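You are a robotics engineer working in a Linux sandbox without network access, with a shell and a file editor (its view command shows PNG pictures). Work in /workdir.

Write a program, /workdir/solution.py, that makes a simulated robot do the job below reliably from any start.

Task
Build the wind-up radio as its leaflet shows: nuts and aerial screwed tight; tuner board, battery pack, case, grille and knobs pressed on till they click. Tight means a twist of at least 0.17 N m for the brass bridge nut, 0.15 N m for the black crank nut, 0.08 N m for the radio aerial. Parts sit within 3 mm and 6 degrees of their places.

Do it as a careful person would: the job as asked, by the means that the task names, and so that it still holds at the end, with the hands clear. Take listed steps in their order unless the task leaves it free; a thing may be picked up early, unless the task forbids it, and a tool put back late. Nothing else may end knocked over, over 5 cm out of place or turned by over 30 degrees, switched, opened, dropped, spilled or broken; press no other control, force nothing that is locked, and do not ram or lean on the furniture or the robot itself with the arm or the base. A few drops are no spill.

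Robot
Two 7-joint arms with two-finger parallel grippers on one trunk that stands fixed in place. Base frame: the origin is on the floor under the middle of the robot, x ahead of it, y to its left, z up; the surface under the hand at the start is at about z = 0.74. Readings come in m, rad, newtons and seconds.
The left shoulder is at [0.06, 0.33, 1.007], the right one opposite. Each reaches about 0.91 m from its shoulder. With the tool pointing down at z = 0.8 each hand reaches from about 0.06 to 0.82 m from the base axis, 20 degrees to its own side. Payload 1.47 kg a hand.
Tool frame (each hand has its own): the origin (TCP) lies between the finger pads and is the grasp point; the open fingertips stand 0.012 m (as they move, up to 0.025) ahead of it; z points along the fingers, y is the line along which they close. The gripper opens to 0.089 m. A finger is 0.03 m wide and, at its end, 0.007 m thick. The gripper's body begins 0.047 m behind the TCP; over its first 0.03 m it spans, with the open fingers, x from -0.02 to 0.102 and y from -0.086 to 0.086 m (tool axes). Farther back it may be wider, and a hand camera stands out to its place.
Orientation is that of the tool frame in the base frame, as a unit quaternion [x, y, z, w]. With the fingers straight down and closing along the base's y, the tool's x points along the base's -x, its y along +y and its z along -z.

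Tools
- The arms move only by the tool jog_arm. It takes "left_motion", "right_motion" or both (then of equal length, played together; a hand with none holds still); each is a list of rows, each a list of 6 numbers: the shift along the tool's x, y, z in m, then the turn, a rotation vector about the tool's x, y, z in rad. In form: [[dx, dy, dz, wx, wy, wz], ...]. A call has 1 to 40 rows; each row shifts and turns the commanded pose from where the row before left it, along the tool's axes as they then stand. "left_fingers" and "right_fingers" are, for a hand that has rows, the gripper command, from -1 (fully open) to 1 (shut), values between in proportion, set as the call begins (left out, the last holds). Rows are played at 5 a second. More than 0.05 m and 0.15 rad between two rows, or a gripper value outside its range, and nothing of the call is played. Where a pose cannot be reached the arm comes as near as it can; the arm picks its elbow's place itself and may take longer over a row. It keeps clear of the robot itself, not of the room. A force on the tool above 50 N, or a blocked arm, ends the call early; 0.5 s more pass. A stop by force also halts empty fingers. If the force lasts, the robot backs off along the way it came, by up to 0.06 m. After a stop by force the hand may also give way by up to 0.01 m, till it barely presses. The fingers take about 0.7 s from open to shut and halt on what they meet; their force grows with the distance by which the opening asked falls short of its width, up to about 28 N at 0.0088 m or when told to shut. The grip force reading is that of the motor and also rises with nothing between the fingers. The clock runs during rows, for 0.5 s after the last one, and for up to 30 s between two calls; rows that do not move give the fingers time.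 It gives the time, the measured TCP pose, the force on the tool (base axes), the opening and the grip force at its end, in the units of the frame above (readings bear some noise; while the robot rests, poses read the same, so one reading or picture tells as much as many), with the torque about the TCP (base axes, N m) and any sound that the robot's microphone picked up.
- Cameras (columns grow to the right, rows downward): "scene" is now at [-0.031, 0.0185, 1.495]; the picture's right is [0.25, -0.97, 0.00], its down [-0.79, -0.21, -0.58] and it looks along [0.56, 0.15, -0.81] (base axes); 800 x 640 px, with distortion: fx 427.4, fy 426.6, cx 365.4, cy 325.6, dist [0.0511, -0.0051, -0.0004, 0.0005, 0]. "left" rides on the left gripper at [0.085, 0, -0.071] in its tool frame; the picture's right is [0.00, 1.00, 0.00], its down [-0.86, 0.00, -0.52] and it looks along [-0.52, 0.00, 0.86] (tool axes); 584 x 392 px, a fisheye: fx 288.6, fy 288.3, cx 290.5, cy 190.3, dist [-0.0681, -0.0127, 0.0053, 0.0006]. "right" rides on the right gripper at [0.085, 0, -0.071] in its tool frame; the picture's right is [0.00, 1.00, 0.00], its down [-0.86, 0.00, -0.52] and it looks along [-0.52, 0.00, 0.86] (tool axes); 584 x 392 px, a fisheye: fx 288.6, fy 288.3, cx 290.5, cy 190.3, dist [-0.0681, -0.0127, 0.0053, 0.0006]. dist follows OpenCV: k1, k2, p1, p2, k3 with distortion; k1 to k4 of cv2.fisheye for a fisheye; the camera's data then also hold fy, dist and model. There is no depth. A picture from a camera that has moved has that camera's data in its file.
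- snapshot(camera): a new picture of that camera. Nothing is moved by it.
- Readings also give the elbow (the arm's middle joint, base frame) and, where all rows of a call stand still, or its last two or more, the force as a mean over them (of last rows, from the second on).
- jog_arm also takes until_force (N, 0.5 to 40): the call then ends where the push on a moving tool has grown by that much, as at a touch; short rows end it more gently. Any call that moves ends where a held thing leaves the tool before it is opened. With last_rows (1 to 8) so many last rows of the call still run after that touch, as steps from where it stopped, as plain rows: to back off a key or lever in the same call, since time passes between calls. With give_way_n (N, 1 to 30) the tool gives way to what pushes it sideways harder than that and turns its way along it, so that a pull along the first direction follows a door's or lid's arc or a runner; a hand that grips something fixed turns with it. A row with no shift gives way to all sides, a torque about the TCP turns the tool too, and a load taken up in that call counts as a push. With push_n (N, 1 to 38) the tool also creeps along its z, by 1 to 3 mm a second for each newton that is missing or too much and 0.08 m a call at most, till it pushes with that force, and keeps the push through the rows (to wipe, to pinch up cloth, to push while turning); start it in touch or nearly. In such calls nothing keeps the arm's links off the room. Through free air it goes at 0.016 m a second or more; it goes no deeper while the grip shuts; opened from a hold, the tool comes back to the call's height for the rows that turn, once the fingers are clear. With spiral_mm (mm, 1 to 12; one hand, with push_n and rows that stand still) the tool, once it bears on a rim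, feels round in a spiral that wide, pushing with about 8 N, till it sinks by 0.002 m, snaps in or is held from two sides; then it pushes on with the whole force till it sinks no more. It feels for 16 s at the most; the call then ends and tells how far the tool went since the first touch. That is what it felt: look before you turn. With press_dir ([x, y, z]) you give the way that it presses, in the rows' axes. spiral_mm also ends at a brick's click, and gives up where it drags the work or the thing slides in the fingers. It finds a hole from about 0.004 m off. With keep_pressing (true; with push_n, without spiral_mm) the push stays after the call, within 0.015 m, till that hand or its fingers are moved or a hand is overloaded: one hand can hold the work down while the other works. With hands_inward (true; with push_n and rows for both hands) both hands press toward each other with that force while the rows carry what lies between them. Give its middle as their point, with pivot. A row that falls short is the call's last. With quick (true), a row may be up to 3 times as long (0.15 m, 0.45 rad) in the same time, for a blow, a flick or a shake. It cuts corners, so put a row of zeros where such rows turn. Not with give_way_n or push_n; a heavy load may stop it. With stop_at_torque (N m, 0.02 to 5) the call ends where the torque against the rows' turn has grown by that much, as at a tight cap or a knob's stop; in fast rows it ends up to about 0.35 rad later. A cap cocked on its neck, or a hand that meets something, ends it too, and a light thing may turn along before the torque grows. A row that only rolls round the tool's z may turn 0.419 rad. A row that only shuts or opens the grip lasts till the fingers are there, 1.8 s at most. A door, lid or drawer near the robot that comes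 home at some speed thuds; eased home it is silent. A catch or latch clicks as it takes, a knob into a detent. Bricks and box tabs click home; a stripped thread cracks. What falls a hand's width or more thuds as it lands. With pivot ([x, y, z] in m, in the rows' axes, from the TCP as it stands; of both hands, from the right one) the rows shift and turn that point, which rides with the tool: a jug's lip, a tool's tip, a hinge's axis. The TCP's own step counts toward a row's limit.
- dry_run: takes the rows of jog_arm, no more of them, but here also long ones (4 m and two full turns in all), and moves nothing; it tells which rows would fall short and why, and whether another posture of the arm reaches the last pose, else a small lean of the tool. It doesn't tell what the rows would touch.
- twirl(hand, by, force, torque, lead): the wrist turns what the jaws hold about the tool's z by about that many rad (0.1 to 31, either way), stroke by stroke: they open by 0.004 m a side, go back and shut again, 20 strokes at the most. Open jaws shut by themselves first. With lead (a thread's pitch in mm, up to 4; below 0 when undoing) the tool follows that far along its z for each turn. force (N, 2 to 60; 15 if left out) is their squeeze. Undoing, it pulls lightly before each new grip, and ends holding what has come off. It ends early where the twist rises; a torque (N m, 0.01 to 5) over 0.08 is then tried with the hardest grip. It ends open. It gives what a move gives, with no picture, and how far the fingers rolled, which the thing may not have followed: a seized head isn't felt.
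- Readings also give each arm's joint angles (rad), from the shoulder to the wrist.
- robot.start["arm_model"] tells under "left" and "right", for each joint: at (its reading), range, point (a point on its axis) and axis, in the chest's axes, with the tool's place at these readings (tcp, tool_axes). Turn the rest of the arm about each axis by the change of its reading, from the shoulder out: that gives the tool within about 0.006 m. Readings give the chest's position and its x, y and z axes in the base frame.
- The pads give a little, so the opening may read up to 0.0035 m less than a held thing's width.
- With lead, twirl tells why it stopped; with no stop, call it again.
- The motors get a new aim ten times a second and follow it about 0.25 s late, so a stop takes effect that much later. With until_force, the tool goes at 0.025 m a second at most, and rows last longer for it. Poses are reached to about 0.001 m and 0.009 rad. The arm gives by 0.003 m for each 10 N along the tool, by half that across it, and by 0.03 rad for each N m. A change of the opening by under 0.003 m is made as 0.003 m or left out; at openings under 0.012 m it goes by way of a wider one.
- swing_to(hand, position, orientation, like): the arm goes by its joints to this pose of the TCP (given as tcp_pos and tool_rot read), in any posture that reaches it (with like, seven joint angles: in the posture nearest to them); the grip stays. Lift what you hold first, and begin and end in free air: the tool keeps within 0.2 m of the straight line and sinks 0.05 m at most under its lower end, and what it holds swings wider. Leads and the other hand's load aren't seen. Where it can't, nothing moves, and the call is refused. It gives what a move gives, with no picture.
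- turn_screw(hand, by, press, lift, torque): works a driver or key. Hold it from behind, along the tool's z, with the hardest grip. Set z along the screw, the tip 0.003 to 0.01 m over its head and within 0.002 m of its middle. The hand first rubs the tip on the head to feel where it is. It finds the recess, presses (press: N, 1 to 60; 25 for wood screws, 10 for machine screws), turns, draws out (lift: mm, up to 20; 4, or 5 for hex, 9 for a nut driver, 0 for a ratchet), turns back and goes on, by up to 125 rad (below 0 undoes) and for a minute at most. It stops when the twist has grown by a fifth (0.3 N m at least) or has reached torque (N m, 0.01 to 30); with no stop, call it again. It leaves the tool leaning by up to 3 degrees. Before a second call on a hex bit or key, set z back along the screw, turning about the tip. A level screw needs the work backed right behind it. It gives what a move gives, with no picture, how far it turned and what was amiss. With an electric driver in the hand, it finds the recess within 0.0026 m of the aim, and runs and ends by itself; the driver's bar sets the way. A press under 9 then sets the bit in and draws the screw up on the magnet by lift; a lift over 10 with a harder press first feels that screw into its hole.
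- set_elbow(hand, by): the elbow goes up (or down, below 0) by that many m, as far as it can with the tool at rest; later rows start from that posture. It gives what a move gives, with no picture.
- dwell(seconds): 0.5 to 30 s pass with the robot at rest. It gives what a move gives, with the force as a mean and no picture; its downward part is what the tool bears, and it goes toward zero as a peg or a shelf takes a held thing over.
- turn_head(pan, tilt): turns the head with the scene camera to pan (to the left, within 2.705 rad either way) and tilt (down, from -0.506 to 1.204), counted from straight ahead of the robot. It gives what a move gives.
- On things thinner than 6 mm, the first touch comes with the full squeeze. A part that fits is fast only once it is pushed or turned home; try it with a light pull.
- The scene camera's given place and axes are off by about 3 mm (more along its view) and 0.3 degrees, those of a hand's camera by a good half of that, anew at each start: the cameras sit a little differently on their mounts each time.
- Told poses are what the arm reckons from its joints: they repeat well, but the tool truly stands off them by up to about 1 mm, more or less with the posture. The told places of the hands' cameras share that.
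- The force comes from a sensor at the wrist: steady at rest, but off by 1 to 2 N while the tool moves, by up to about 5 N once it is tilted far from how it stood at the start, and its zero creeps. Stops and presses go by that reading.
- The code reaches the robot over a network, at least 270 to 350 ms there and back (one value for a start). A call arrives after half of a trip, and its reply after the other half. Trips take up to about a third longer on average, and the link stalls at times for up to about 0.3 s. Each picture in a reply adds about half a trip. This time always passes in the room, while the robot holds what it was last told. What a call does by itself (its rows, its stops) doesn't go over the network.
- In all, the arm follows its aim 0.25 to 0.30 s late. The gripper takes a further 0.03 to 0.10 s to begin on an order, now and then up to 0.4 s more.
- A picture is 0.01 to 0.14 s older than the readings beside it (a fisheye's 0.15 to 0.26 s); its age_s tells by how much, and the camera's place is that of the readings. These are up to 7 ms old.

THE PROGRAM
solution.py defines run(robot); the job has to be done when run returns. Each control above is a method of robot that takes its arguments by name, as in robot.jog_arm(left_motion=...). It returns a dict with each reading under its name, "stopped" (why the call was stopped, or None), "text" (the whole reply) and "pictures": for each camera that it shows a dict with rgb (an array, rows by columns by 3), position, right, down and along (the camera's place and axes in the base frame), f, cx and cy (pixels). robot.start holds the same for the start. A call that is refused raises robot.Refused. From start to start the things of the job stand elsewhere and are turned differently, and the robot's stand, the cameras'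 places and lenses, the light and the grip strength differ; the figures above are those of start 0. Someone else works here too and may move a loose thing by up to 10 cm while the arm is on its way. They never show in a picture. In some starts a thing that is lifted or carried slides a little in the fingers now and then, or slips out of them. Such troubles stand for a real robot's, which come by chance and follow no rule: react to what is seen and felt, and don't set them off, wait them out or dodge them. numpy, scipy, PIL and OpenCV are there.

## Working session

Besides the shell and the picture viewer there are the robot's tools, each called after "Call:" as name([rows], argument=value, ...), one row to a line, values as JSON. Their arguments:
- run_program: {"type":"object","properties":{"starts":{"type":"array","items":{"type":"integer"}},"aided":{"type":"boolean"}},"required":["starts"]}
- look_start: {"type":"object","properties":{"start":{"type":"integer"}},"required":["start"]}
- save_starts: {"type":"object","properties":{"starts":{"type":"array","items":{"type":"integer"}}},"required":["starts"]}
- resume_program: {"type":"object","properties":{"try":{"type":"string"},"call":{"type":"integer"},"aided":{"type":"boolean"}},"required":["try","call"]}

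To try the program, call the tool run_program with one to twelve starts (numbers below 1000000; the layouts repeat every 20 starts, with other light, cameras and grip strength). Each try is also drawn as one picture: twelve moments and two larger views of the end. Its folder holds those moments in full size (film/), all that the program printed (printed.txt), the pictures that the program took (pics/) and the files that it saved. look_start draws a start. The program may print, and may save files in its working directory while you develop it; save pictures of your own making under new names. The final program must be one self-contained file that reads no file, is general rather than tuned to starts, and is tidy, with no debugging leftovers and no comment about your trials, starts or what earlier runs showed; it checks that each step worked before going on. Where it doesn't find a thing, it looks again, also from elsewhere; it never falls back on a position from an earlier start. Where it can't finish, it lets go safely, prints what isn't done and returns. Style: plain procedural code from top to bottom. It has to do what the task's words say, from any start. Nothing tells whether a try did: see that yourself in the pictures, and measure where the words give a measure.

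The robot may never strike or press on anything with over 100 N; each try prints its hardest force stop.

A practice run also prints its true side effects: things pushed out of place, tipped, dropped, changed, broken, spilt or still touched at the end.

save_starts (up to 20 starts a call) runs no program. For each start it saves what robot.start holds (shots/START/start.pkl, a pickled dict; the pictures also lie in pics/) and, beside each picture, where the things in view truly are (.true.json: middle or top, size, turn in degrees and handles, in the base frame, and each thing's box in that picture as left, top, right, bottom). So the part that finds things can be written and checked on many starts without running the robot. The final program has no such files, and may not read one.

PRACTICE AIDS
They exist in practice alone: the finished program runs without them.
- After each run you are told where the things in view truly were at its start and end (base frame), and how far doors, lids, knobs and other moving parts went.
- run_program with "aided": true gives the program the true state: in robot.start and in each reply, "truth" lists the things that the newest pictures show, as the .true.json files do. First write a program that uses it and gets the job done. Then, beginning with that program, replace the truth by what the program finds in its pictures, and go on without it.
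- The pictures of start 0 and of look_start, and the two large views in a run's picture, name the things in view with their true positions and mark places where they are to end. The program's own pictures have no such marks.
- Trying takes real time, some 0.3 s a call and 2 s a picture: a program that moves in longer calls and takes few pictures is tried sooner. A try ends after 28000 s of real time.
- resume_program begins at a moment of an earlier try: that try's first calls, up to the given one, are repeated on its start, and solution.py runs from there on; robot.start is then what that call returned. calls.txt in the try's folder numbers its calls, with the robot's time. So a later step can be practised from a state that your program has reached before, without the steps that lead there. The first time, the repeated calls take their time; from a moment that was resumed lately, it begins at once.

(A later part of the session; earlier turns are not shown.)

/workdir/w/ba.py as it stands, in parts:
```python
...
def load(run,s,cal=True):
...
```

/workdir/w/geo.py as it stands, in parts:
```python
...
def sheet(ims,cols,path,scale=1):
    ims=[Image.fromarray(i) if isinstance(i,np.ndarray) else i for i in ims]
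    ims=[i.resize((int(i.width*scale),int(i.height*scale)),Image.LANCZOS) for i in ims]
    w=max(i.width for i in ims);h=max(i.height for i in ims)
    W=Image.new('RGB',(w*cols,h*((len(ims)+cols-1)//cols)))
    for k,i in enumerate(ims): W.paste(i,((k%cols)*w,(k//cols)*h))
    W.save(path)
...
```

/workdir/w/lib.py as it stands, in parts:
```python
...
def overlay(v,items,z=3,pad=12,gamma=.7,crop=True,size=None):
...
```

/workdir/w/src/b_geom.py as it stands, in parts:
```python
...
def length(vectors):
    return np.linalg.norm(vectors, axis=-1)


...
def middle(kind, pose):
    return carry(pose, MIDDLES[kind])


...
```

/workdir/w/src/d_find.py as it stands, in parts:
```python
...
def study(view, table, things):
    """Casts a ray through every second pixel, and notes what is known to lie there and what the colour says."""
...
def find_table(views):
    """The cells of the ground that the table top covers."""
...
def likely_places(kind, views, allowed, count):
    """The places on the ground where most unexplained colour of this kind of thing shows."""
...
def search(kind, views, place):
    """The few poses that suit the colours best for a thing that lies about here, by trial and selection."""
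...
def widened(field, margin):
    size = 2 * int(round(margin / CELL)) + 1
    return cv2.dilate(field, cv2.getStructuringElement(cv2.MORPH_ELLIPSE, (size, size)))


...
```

```bash
cd /workdir/w; cat dev0.py kin.py ba.py geo.py; cat ../solution.py
```

```text
import numpy as np, time, json, pickle
from scipy.spatial.transform import Rotation
def rot(v): return Rotation.from_rotvec(v).as_matrix()
def down(yaw=0.,pitch=0.): return rot([0,0,yaw])@rot([0,-pitch,0])@np.diag([-1.,1,-1])
SH={'left':np.array([.06,.33,1.007]),'right':np.array([.06,-.33,1.007])}
LO=np.array([-3.054,-2.02,-3.054,-.05,-3.054,-1.658,-3.054]);HI=np.array([3.054,2.05,3.054,3.159,3.054,3.106,3.054])
def ik(h,p,R):
    q7=np.linspace(-2.95,2.95,119); c,s=np.cos(q7)[:,None],np.sin(q7)[:,None]
    x6=-R[:,0]*c+R[:,1]*s; y6=-R[:,0]*s-R[:,1]*c; z6=R[:,2]
    w=p+.076*x6-.2469*z6-SH[h]; d=np.linalg.norm(w,axis=1); u=w/d[:,None]
    L1,L2=np.hypot(.0525,.293),np.hypot(.0775,.3425); a1,a2=np.arctan2(.0525,.293),np.arctan2(.0775,.3425)
    bend=np.arccos(np.clip((d*d-L1*L1-L2*L2)/(2*L1*L2),-1,1)); q4=bend+a1+a2
    lean=np.arctan2(L2*np.sin(bend),L1+L2*np.cos(bend))+a1
    g=q4-lean
    k=(u*y6).sum(1); e1=y6-k[:,None]*u; n1=np.linalg.norm(e1,axis=1); e1/=n1[:,None]; e2=np.cross(u,e1)
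    cp=-np.cos(g)*k/(np.sin(g)*n1); e2*=-np.sign(e2[:,2:3]+1e-12)
    v=np.clip(cp,-1,1)[:,None]*e1+np.sqrt(1-np.clip(cp,-1,1)**2)[:,None]*e2
    n=np.cross(u,v); z3=np.cos(lean)[:,None]*u-np.sin(lean)[:,None]*v; z5=np.cos(g)[:,None]*u+np.sin(g)[:,None]*v
    x3=np.cross(n,z3); x4=np.cross(n,z5)
    q1=np.arctan2(z3[:,1],z3[:,0]); q2=np.arccos(np.clip(z3[:,2],-1,1)); q3=np.arctan2(n[:,2],-x3[:,2])
    flip=np.abs(q3)>np.pi/2; wrap=lambda a:(a+np.pi)%(2*np.pi)-np.pi
    q1=np.where(flip,wrap(q1+np.pi),q1);q2=np.where(flip,-q2,q2);q3=np.where(flip,wrap(q3+np.pi),q3)
    q5=np.arctan2(-(y6*x4).sum(1),(y6*n).sum(1)); q6=np.arctan2(-(x6*z5).sum(1),z5@z6)
    q=np.stack([q1,q2,q3,q4,q5,q6,q7],1)
    ok=(np.abs(cp)<1)&(d<L1+L2-.008)&(q>LO+.08).all(1)&(q<HI-.08).all(1)
    cost=np.where(ok,n[:,2]**2*4+.3*q5**2+np.maximum(np.abs(q7)-2.6,0)**2*4+(np.maximum(d-.6,0)/.04)**2,np.inf)
    i=np.argmin(cost)
    return (q[i]*([-1,1,-1,1,-1,1,-1] if h=='left' else 1),cost[i])
S={}
def init(robot): S.clear();S.update(robot.start);S['robot']=robot
def call(name,**k):
    t=time.time(); r=getattr(S['robot'],name)(**k); S.update({a:b for a,b in r.items() if a!='pictures'}); S['dt']=time.time()-t; return r
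def pose(h): return np.array(S[h+'_tcp_pos']),Rotation.from_quat(S[h+'_tool_rot']).as_matrix()
def swing(h,p,R):
    q,c=ik(h,np.array(p),R)
    k={'like':q.tolist()} if c<np.inf else {}
    return call('swing_to',hand=h,position=list(map(float,p)),orientation=Rotation.from_matrix(R).as_quat().tolist(),**k)
def rows(p0,R0,p,R,step=.04,turn=.13):
    w=Rotation.from_matrix(R0.T@R).as_rotvec(); d=np.array(p)-p0
    n=int(max(np.linalg.norm(d)/step,np.linalg.norm(w)/turn))+1
    return [list((R0@rot(w*i/n)).T@d/n)+list(w/n) for i in range(n)]
def jog(h,p,R,step=.04,still=0,**k):
    return call('jog_arm',**{h+'_motion':rows(*pose(h),p,R,step)+[[0]*6]*still},**k)
def snap(c): return S['robot'].snapshot(camera=c)
def show(h,tag=''):
    print(tag,'t',S['t'],'real %.2f'%S['dt'],S[h+'_tcp_pos'],S[h+'_tool_rot'],'F',S[h+'_force'],'w',S[h+'_grip_width'],S[h+'_grasp_force'],'stop',S['stopped'],flush=True)
def extra(r):
    return [l for l in r['text'].split('\n') if not l.startswith(('left_','right_','t:','chest','head pan'))]
import numpy as np
from scipy.spatial.transform import Rotation as Rot
def rot(v): return Rot.from_rotvec(v).as_matrix()
def down(yaw=0,pitch=0):
    return rot([0,0,yaw])@rot([0,-pitch,0])@np.diag([-1.,1,-1])
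def fk(m,q):
    R=np.eye(3);t=np.array([0,0,1.0069]);P=[];A=[]
    for p,a,d in zip(np.array(m['point']),np.array(m['axis']),np.array(q)-m['at']):
        a=a/np.linalg.norm(a)
        P.append(R@p+t);A.append(R@a)
        r=rot(a*d); t=t+R@(p-r@p); R=R@r
    return R@m['tcp']+t,R@np.array(m['tool_axes']).T,np.array(P),np.array(A)
if __name__=='__main__':
    import pickle
    np.set_printoptions(precision=4,suppress=True)
    for s in (0,5):
      d=pickle.load(open(f'../shots/{s}/start.pkl','rb'))
      for h in ('left','right'):
        m=d['arm_model'][h]; print(h,m['at']); 
        for x in fk(m,np.zeros(7)): print(x)
    d=pickle.load(open(f'../shots/0/start.pkl','rb'))
    print(fk(d['arm_model']['left'],[-0.304, 0.559, 0.251, 1.908, -0.634, 0.101, -2.656])[0],[0.7287, 0.3384, 0.8508])
    for s in range(20):
        d=pickle.load(open(f'../shots/{s}/start.pkl','rb')); print(d['left_joint angles'],d['right_joint angles'],d['chest position'],d['head pan, tilt'])
from lib import *
import scipy.sparse as sp
# bundle adjustment of shape numbers, thing poses and camera offsets
def ties(S):
    keys={}; idx=np.full((len(S),6),-1)
    for i,s in enumerate(S):
        for j in range(6):
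            v=round(s[1+j]*1e3*4)/4
            cls=['x','y','z','z','a' if s[0] else 'r','b' if s[0] else 'r'][j]
            if cls in 'xyz' and v==0: continue
            k=(cls,v)
            idx[i,j]=keys.setdefault(k,len(keys))
    return list(keys),idx
def owner(S,P):
    # index of the solid on whose edge each point lies, and normalised coordinates
    best=np.full(len(P),9.); who=np.zeros(len(P),int); N=np.zeros((len(P),3))
    for i,(boxy,x,y,z0,z1,a,b,_) in enumerate(S):
        w=(P[:,2]-z0)/(z1-z0)
        if boxy:
            u,v=(P[:,0]-x)/a,(P[:,1]-y)/b
            e=np.sort(np.stack([(abs(u)-1)*a,(abs(v)-1)*b,(abs(2*w-1)-1)*(z1-z0)/2],1),1); d=abs(e[:,2])+abs(e[:,1])
        else:
            r=a+(b-a)*w; u,v=(P[:,0]-x)/r,(P[:,1]-y)/r
            d=abs(np.hypot(u,v)-1)*abs(r)+np.maximum(abs(2*w-1)-1,0)*(z1-z0)
        m=d<best; best[m]=d[m]; who[m]=i; N[m]=np.stack([u,v,w],1)[m]
    return who,N
def adjust(inst,shapes=None,reaches=(6,5,4,3,3,2,2,2),sig=.002,fixcam=False,quiet=False,fixed={}):
    """inst: list of dict(kind,pose,views,spread); views have .group"""
    shapes=shapes or SHAPES
    kinds=sorted({i['kind'] for i in inst}); S={k:shapes[k].copy() for k in kinds}; T={k:ties(S[k]) for k in kinds}
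    views=list({id(v):v for i in inst for v in i['views']}.values()); groups=sorted({v.group for v in views})
    off={};n=0
    for k in kinds: off[k]=n;n+=len(T[k][0])
    ns=n
    for j in range(len(inst)): off[j]=n;n+=6
    for g in groups: off[g]=n;n+=6
    for v in views: off['v',id(v)]=n;n+=3
    prior=np.concatenate([np.full(ns,sig)]+[i['spread'] for i in inst]+[np.array([.002]*3+[.003]*3)*(np.array(fixcam) if fixcam else 1)]*len(groups)+[np.full(3,.00025)]*len(views))
    for k in kinds:
        for i,(c,v) in enumerate(T[k][0]):
            if '%s%g'%(c,v) in fixed.get(k,'').split(): prior[off[k]+i]=1e-5
    total=np.zeros(n)
    for reach in reaches:
        A=[];G=[];C=[]
        for j,i in enumerate(inst):
            k=i['kind']
            for v in i['views']:
                pts,nor,gap,cl=find_edges(v,S[k],i['pose'],v.screens+i.get('screens',[]),reach)
                if len(pts)<3: continue
                pl=pixels(v,pts); sl=np.stack([((pixels(v,pts+1e-5*a)-pl)*nor).sum(1) for a in np.eye(3)],1)/1e-5
                J=np.zeros((len(pts),n)); J[:,off[j]:off[j]+6]=np.hstack([sl,np.cross(pts-i['pose'][:3,3],sl)])
                Rt=v.tool[:3,:3]
                if not i.get('still'):
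                    J[:,off['v',id(v)]:off['v',id(v)]+3]=-sl
                J[:,off[v.group]:off[v.group]+6]=-np.hstack([sl@Rt,np.cross(pts-v.eye,sl)@Rt])
                who,N=owner(S[k],carry(inverse(i['pose']),pts)); l=sl@i['pose'][:3,:3]; bx=S[k][who,0]>0
                u,vv,w=N.T; rad=l[:,0]*u+l[:,1]*vv
                D=np.stack([l[:,0],l[:,1],l[:,2]*(1-w),l[:,2]*w,np.where(bx,l[:,0]*u,rad*(1-w)),np.where(bx,l[:,1]*vv,rad*w)],1)
                for c in range(6):
                    ix=T[k][1][who,c]; m=ix>=0; np.add.at(J,(np.nonzero(m)[0],off[k]+ix[m]),D[m,c])
                A.append(sp.csr_matrix(J*prior));G.append(gap);C.append(cl)
        A=sp.vstack(A).tocsr();G=np.concatenate(G);C=np.concatenate(C); st=np.zeros(n)
        for _ in range(4):
            w=.3*C/(1+((G-A@st)/(reach/4))**2); H=(A.T@sp.diags(w)@A).toarray()+np.eye(n); st=np.linalg.solve(H,A.T@(w*G)-total)
        total+=st; d=st*prior
        for k in kinds:
            ix=T[k][1]; S[k][:,1:7]+=np.where(ix>=0,d[off[k]+ix],0)
        for j,i in enumerate(inst):
            e=d[off[j]:off[j]+6]; i['pose']=shifted(turned(i['pose'],e[3:],i['pose'][:3,3]),e[:3])
        for v in views:
            e=d[off[v.group]:off[v.group]+6]; Rt=v.tool[:3,:3]; v.eye=v.eye+Rt@e[:3]+d[off['v',id(v)]:][:3]; v.axes=v.axes@rot(Rt@e[3:]).T
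    sd=np.sqrt(np.diag(np.linalg.inv(H)))*prior*1e3; d=total*prior*1e3
    if not quiet:
        for k in kinds: print(k,'  '.join('%s%g>%.1f%s'%(c,v,v+d[off[k]+i],'?' if sd[off[k]+i]>.5 else '') for i,(c,v) in sorted(enumerate(T[k][0]),key=lambda t:t[1])))
        for g in groups: print(g,d[off[g]:off[g]+3],np.degrees(d[off[g]+3:off[g]+6]/1e3),end='; ')
        print('inliers',np.mean(abs(G)<.7))
    return S,{g:d[off[g]:off[g]+6]/1e3 for g in groups}
FLAT=np.array([.005,.005,1e-5,1e-4,1e-4,.03])
def load(run,s,cal=True):
    sh=pickle.load(open(f'../runs/{run}_start{s}/shots.pkl','rb')); V=[]; f=f'/tmp/cal{run}_{s}.pkl'
    sh=[x for x in sh if x['pic']['model']=='fisheye']
    for x in sh:
        if 'hand' not in x:
            if x['tag'] in ('side','below'): x['hand']='left' if x['pic']['position'][1]>0 else 'right'; x['hw']=x['w']; x['w']=.06; x['holder']=frame(*x['tool'])
            elif x['tag']=='around': x['hand']='right' if x['name'][0]=='b' else 'left'
            elif x['tag']=='above': h=x['hand']='left' if x['tool'][0][1]>0 else 'right'
            else: x['hand']=h
    if not os.path.exists(f):
        E={h:np.array([camera_error(shotview(x)) for x in sh if x['hand']==h and x['tag'] in ('survey','around','above')] or [np.zeros(3)]) for h in ('left','right')}
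        pickle.dump(E,open(f,'wb'))
    E=pickle.load(open(f,'rb'))
    for x in sh:
        v=shotview(x,np.median(E[x['hand']],0)*cal); v.group='%s%s'%(s,x['hand'][0]); v.holder=x.get('holder'); v.hw=x.get('hw'); V.append(v)
        if v.holder is not None: v.screens.append((np.vstack([fingers(v.hw),knuckles(v.hw)]),v.holder))
    return V
import numpy as np, cv2, json, pickle
from PIL import Image
def loadpic(path):
    p=json.load(open(path+'.json'))
    for k in ('position','right','down','along','dist'): p[k]=np.array(p[k],float)
    p['rgb']=np.array(Image.open(path+'.png').convert('RGB'))
    return p
def axes(p):
    A=np.array([p['right'],p['down'],p['along']],float)
    u,_,v=np.linalg.svd(A); return u@v
def project(p,X):
    X=np.asarray(X,float); c=(X-p['position'])@axes(p).T
    k=p['dist']
    if p['model']=='fisheye':
        r=np.hypot(c[...,0],c[...,1])+1e-12; t=np.arctan2(r,c[...,2]); t2=t*t
        d=t*(1+t2*(k[0]+t2*(k[1]+t2*(k[2]+t2*k[3]))))
        x,y=c[...,0]/r*d,c[...,1]/r*d
    else:
        a,b=c[...,0]/c[...,2],c[...,1]/c[...,2]; r2=a*a+b*b; g=1+r2*(k[0]+r2*(k[1]+r2*k[4]))
        x=a*g+2*k[2]*a*b+k[3]*(r2+2*a*a); y=b*g+k[2]*(r2+2*b*b)+2*k[3]*a*b
    return np.stack([p['f']*x+p['cx'],p['fy']*y+p['cy']],-1)
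def rays(p,uv):
    uv=np.asarray(uv,float); sh=uv.shape[:-1]; K=np.array([[p['f'],0,p['cx']],[0,p['fy'],p['cy']],[0,0,1]])
    if p['model']=='fisheye':
        x=(uv[...,0]-p['cx'])/p['f']; y=(uv[...,1]-p['cy'])/p['fy']; d=np.hypot(x,y)+1e-12; t=d.copy(); k=p['dist']
        for _ in range(12):
            t2=t*t; t=d/(1+t2*(k[0]+t2*(k[1]+t2*(k[2]+t2*k[3]))))
        c=np.stack([x/d*np.sin(t),y/d*np.sin(t),np.cos(t)],-1)
    else:
        n=cv2.undistortPoints(uv.reshape(-1,1,2),K,p['dist']).reshape(*sh,2)
        c=np.concatenate([n,np.ones(sh+(1,))],-1); c/=np.linalg.norm(c,axis=-1,keepdims=True)
    return c@axes(p)
def onplane(p,uv,z):
    d=rays(p,uv); return p['position']+d*((z-p['position'][2])/d[...,2])[...,None]
def ortho(p,c,half,res,z,yaw=0):
    n=int(2*half/res); g=(np.arange(n)-n/2+.5)*res
    a,b=np.meshgrid(-g,-g,indexing='ij'); cs,sn=np.cos(yaw),np.sin(yaw)
    X=np.stack([c[0]+cs*a-sn*b,c[1]+sn*a+cs*b,np.full_like(a,z)],-1)
    uv=project(p,X).astype(np.float32)
    return cv2.remap(p['rgb'],uv[...,0],uv[...,1],cv2.INTER_CUBIC)
def tri(pics,uvs):
    A=np.zeros((3,3));b=np.zeros(3)
    for p,uv in zip(pics,uvs):
        d=rays(p,np.array(uv,float)); M=np.eye(3)-np.outer(d,d); A+=M; b+=M@p['position']
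    return np.linalg.solve(A,b)
def sheet(ims,cols,path,scale=1):
    ims=[Image.fromarray(i) if isinstance(i,np.ndarray) else i for i in ims]
    ims=[i.resize((int(i.width*scale),int(i.height*scale)),Image.LANCZOS) for i in ims]
    w=max(i.width for i in ims);h=max(i.height for i in ims)
    W=Image.new('RGB',(w*cols,h*((len(ims)+cols-1)//cols)))
    for k,i in enumerate(ims): W.paste(i,((k%cols)*w,(k//cols)*h))
    W.save(path)
def planeview(p,o,ex,ey,rx,ry,res,grid=.01,gamma=1.,lab=1):
    """picture resampled on the plane o+a*ex+b*ey (a to the right, b upward), with a grid in mm"""
    a,b=np.meshgrid(np.arange(rx[0],rx[1],res),np.arange(ry[1],ry[0],-res))
    X=np.array(o)+a[...,None]*np.array(ex)+b[...,None]*np.array(ey)
    u=project(p,X).astype(np.float32); im=cv2.remap(p['rgb'],u[...,0],u[...,1],cv2.INTER_CUBIC)
    im=(255*(im/255.)**gamma).astype(np.uint8); ov=im.copy()
    if grid:
        for k in range(int(np.ceil(rx[0]/grid)),int(rx[1]/grid)+1):
            x=int(round((k*grid-rx[0])/res)); cv2.line(ov,(x,0),(x,im.shape[0]),(0,255,255),1)
            if k%lab==0: cv2.putText(im,'%d'%round(k*grid*1000),(x+2,12),0,.4,(255,255,0),1); cv2.putText(ov,'%d'%round(k*grid*1000),(x+2,12),0,.4,(255,255,0),1)
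        for k in range(int(np.ceil(ry[0]/grid)),int(ry[1]/grid)+1):
            y=int(round((ry[1]-k*grid)/res)); cv2.line(ov,(0,y),(im.shape[1],y),(0,255,255),1)
            if k%lab==0: cv2.putText(im,'%d'%round(k*grid*1000),(2,y-2),0,.4,(255,255,0),1); cv2.putText(ov,'%d'%round(k*grid*1000),(2,y-2),0,.4,(255,255,0),1)
    return cv2.addWeighted(im,.72,ov,.28,0)
import sys,os; sys.path.insert(0,'/workdir/w')
from dev0 import *
PARK={'left':([.28,.48,1.05],down(np.pi*.6)),'right':([.28,-.40,1.05],down(-np.pi*.6))}
def run(robot):
    init(robot)
    for i in range(3):
        r=swing('right',*PARK['right']); show('right'); print(extra(r),S['right_joint angles'],S['right_elbow'])
    r=call('jog_arm',right_motion=rows(*pose('right'),*PARK['right'])); show('right'); print(extra(r),S['right_joint angles'],S['right_elbow'])
```

View /workdir/start0/pics/000_scene.png

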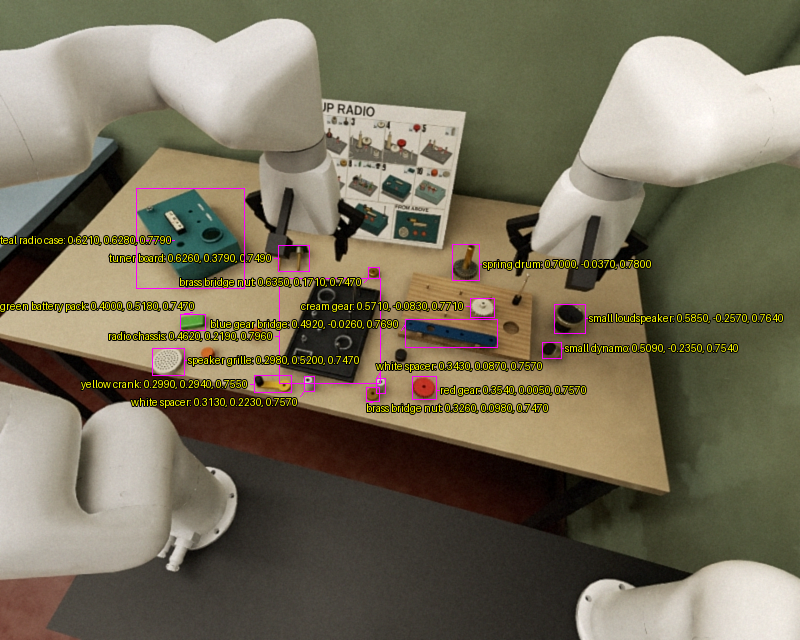

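View /workdir/w/leaf.png

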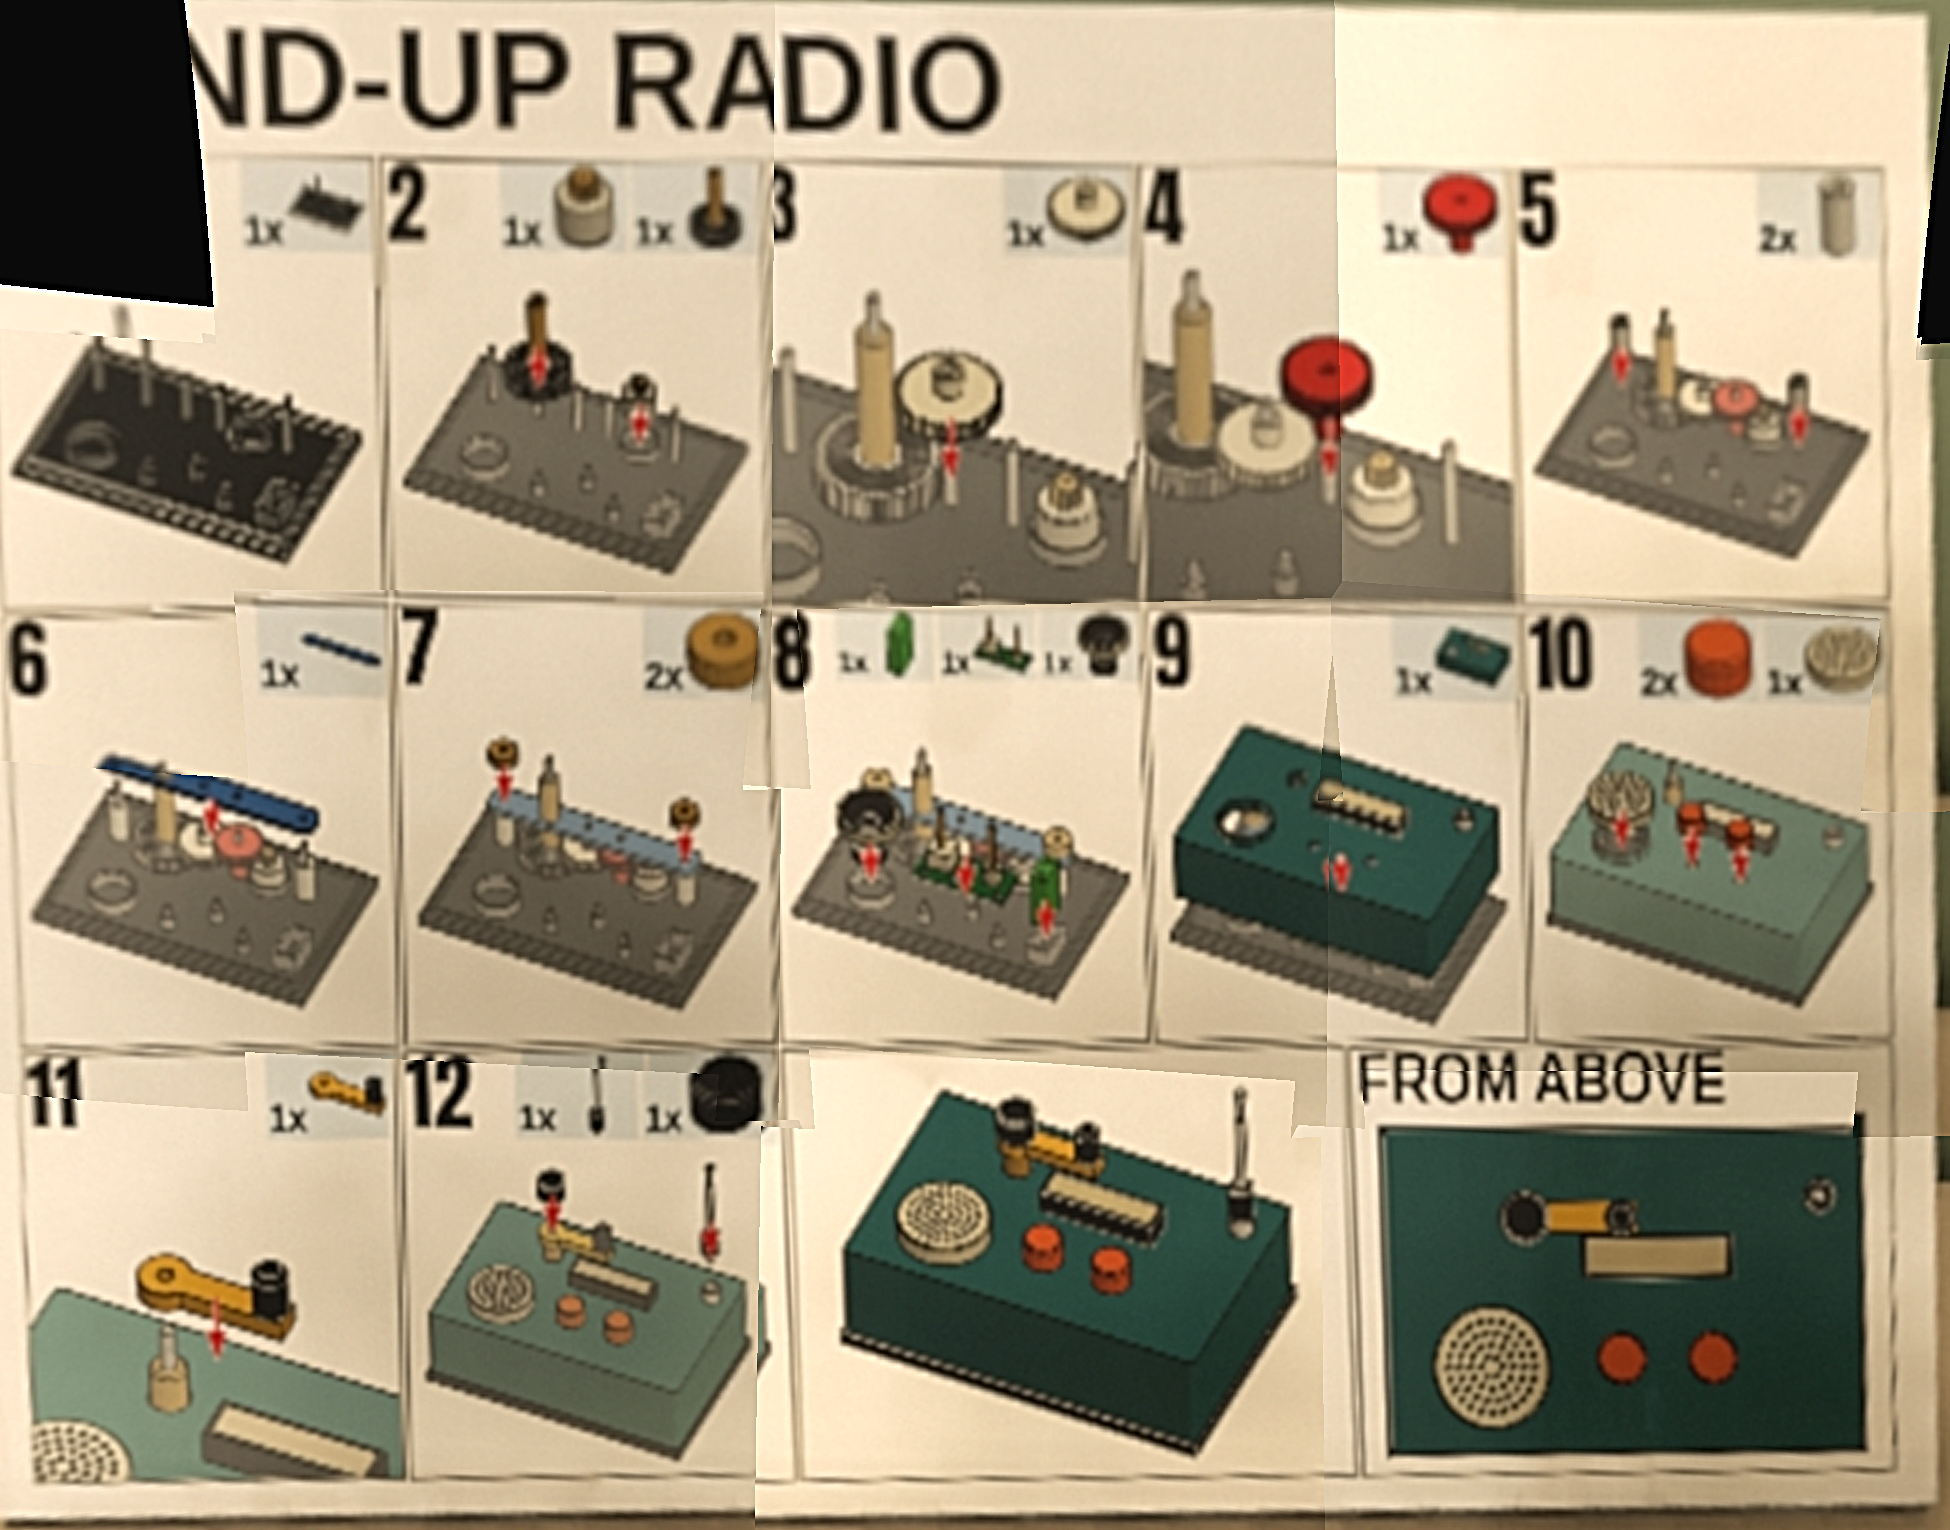

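```bash
cd /workdir/w; cat > t8.py <<'E'
from ba import *
ims=[]
for s in map(int,sys.argv[1:]):
    V=[v for v in load('005',s) if v.tag=='survey']
    table=find_table(V)
    for v in V: study(v,table,[])
    allowed=widened(np.uint8(table),.02)
    k='leaflet'; t0=time.time()
    ps=likely_places(k,V,allowed,2); p=np.array([*ps[0],TABLE]); out=[]
    for i in range(3):
        P,m=search(k,V,p); p=np.array([*middle(k,P[0])[:2],TABLE]); out.append((p[:2].round(3),round(m*1e6)))
    print(s,ps,out,np.degrees(np.arctan2(P[0][1,0],P[0][0,0])),time.time()-t0)
    c=middle(k,P[0]); W=sorted(V,key=lambda v:length(v.eye-c))
    ims+=[overlay(v,[(SHAPES[k],P[0])],z=.8,crop=False) for v in W[:2]]
sheet(ims,4,'a.png')
E
python t8.py 0 1 2 4 6 8
```

```text
0 [array([0.88, 0.3 ]), array([0.99, 0.48])] [(array([0.82, 0.24]), 135570), (array([0.82, 0.24]), 130483), (array([0.82, 0.24]), 128548)] -85.93533680775747 0.3869290351867676
1 [array([ 0.86, -0.03]), array([ 0.91, -0.24])] [(array([ 0.81, -0.04]), 99570), (array([ 0.81, -0.03]), 96587), (array([ 0.81, -0.03]), 91500)] -93.56524395882063 0.38077402114868164
2 [array([0.92, 0.28]), array([0.87, 0.07])] [(array([0.84, 0.23]), 154284), (array([0.84, 0.23]), 123057), (array([0.84, 0.23]), 123057)] -89.99999999999999 0.36149024963378906
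4 [array([0.91, 0.17]), array([0.98, 0.37])] [(array([0.89, 0.15]), 75204), (array([0.89, 0.14]), 68990), (array([0.89, 0.15]), 74380)] -91.54988847924463 0.3050844669342041
6 [array([0.82, 0.12]), array([ 0.86, -0.09])] [(array([0.77, 0.11]), 132996), (array([0.77, 0.11]), 124505), (array([0.77, 0.11]), 120295)] -89.65644457338526 0.3444230556488037
8 [array([0.92, 0.18]), array([1.05, 0.35])] [(array([0.86, 0.14]), 121340), (array([0.86, 0.13]), 109092), (array([0.86, 0.13]), 106099)] -89.99999999999999 0.4148070812225342
```

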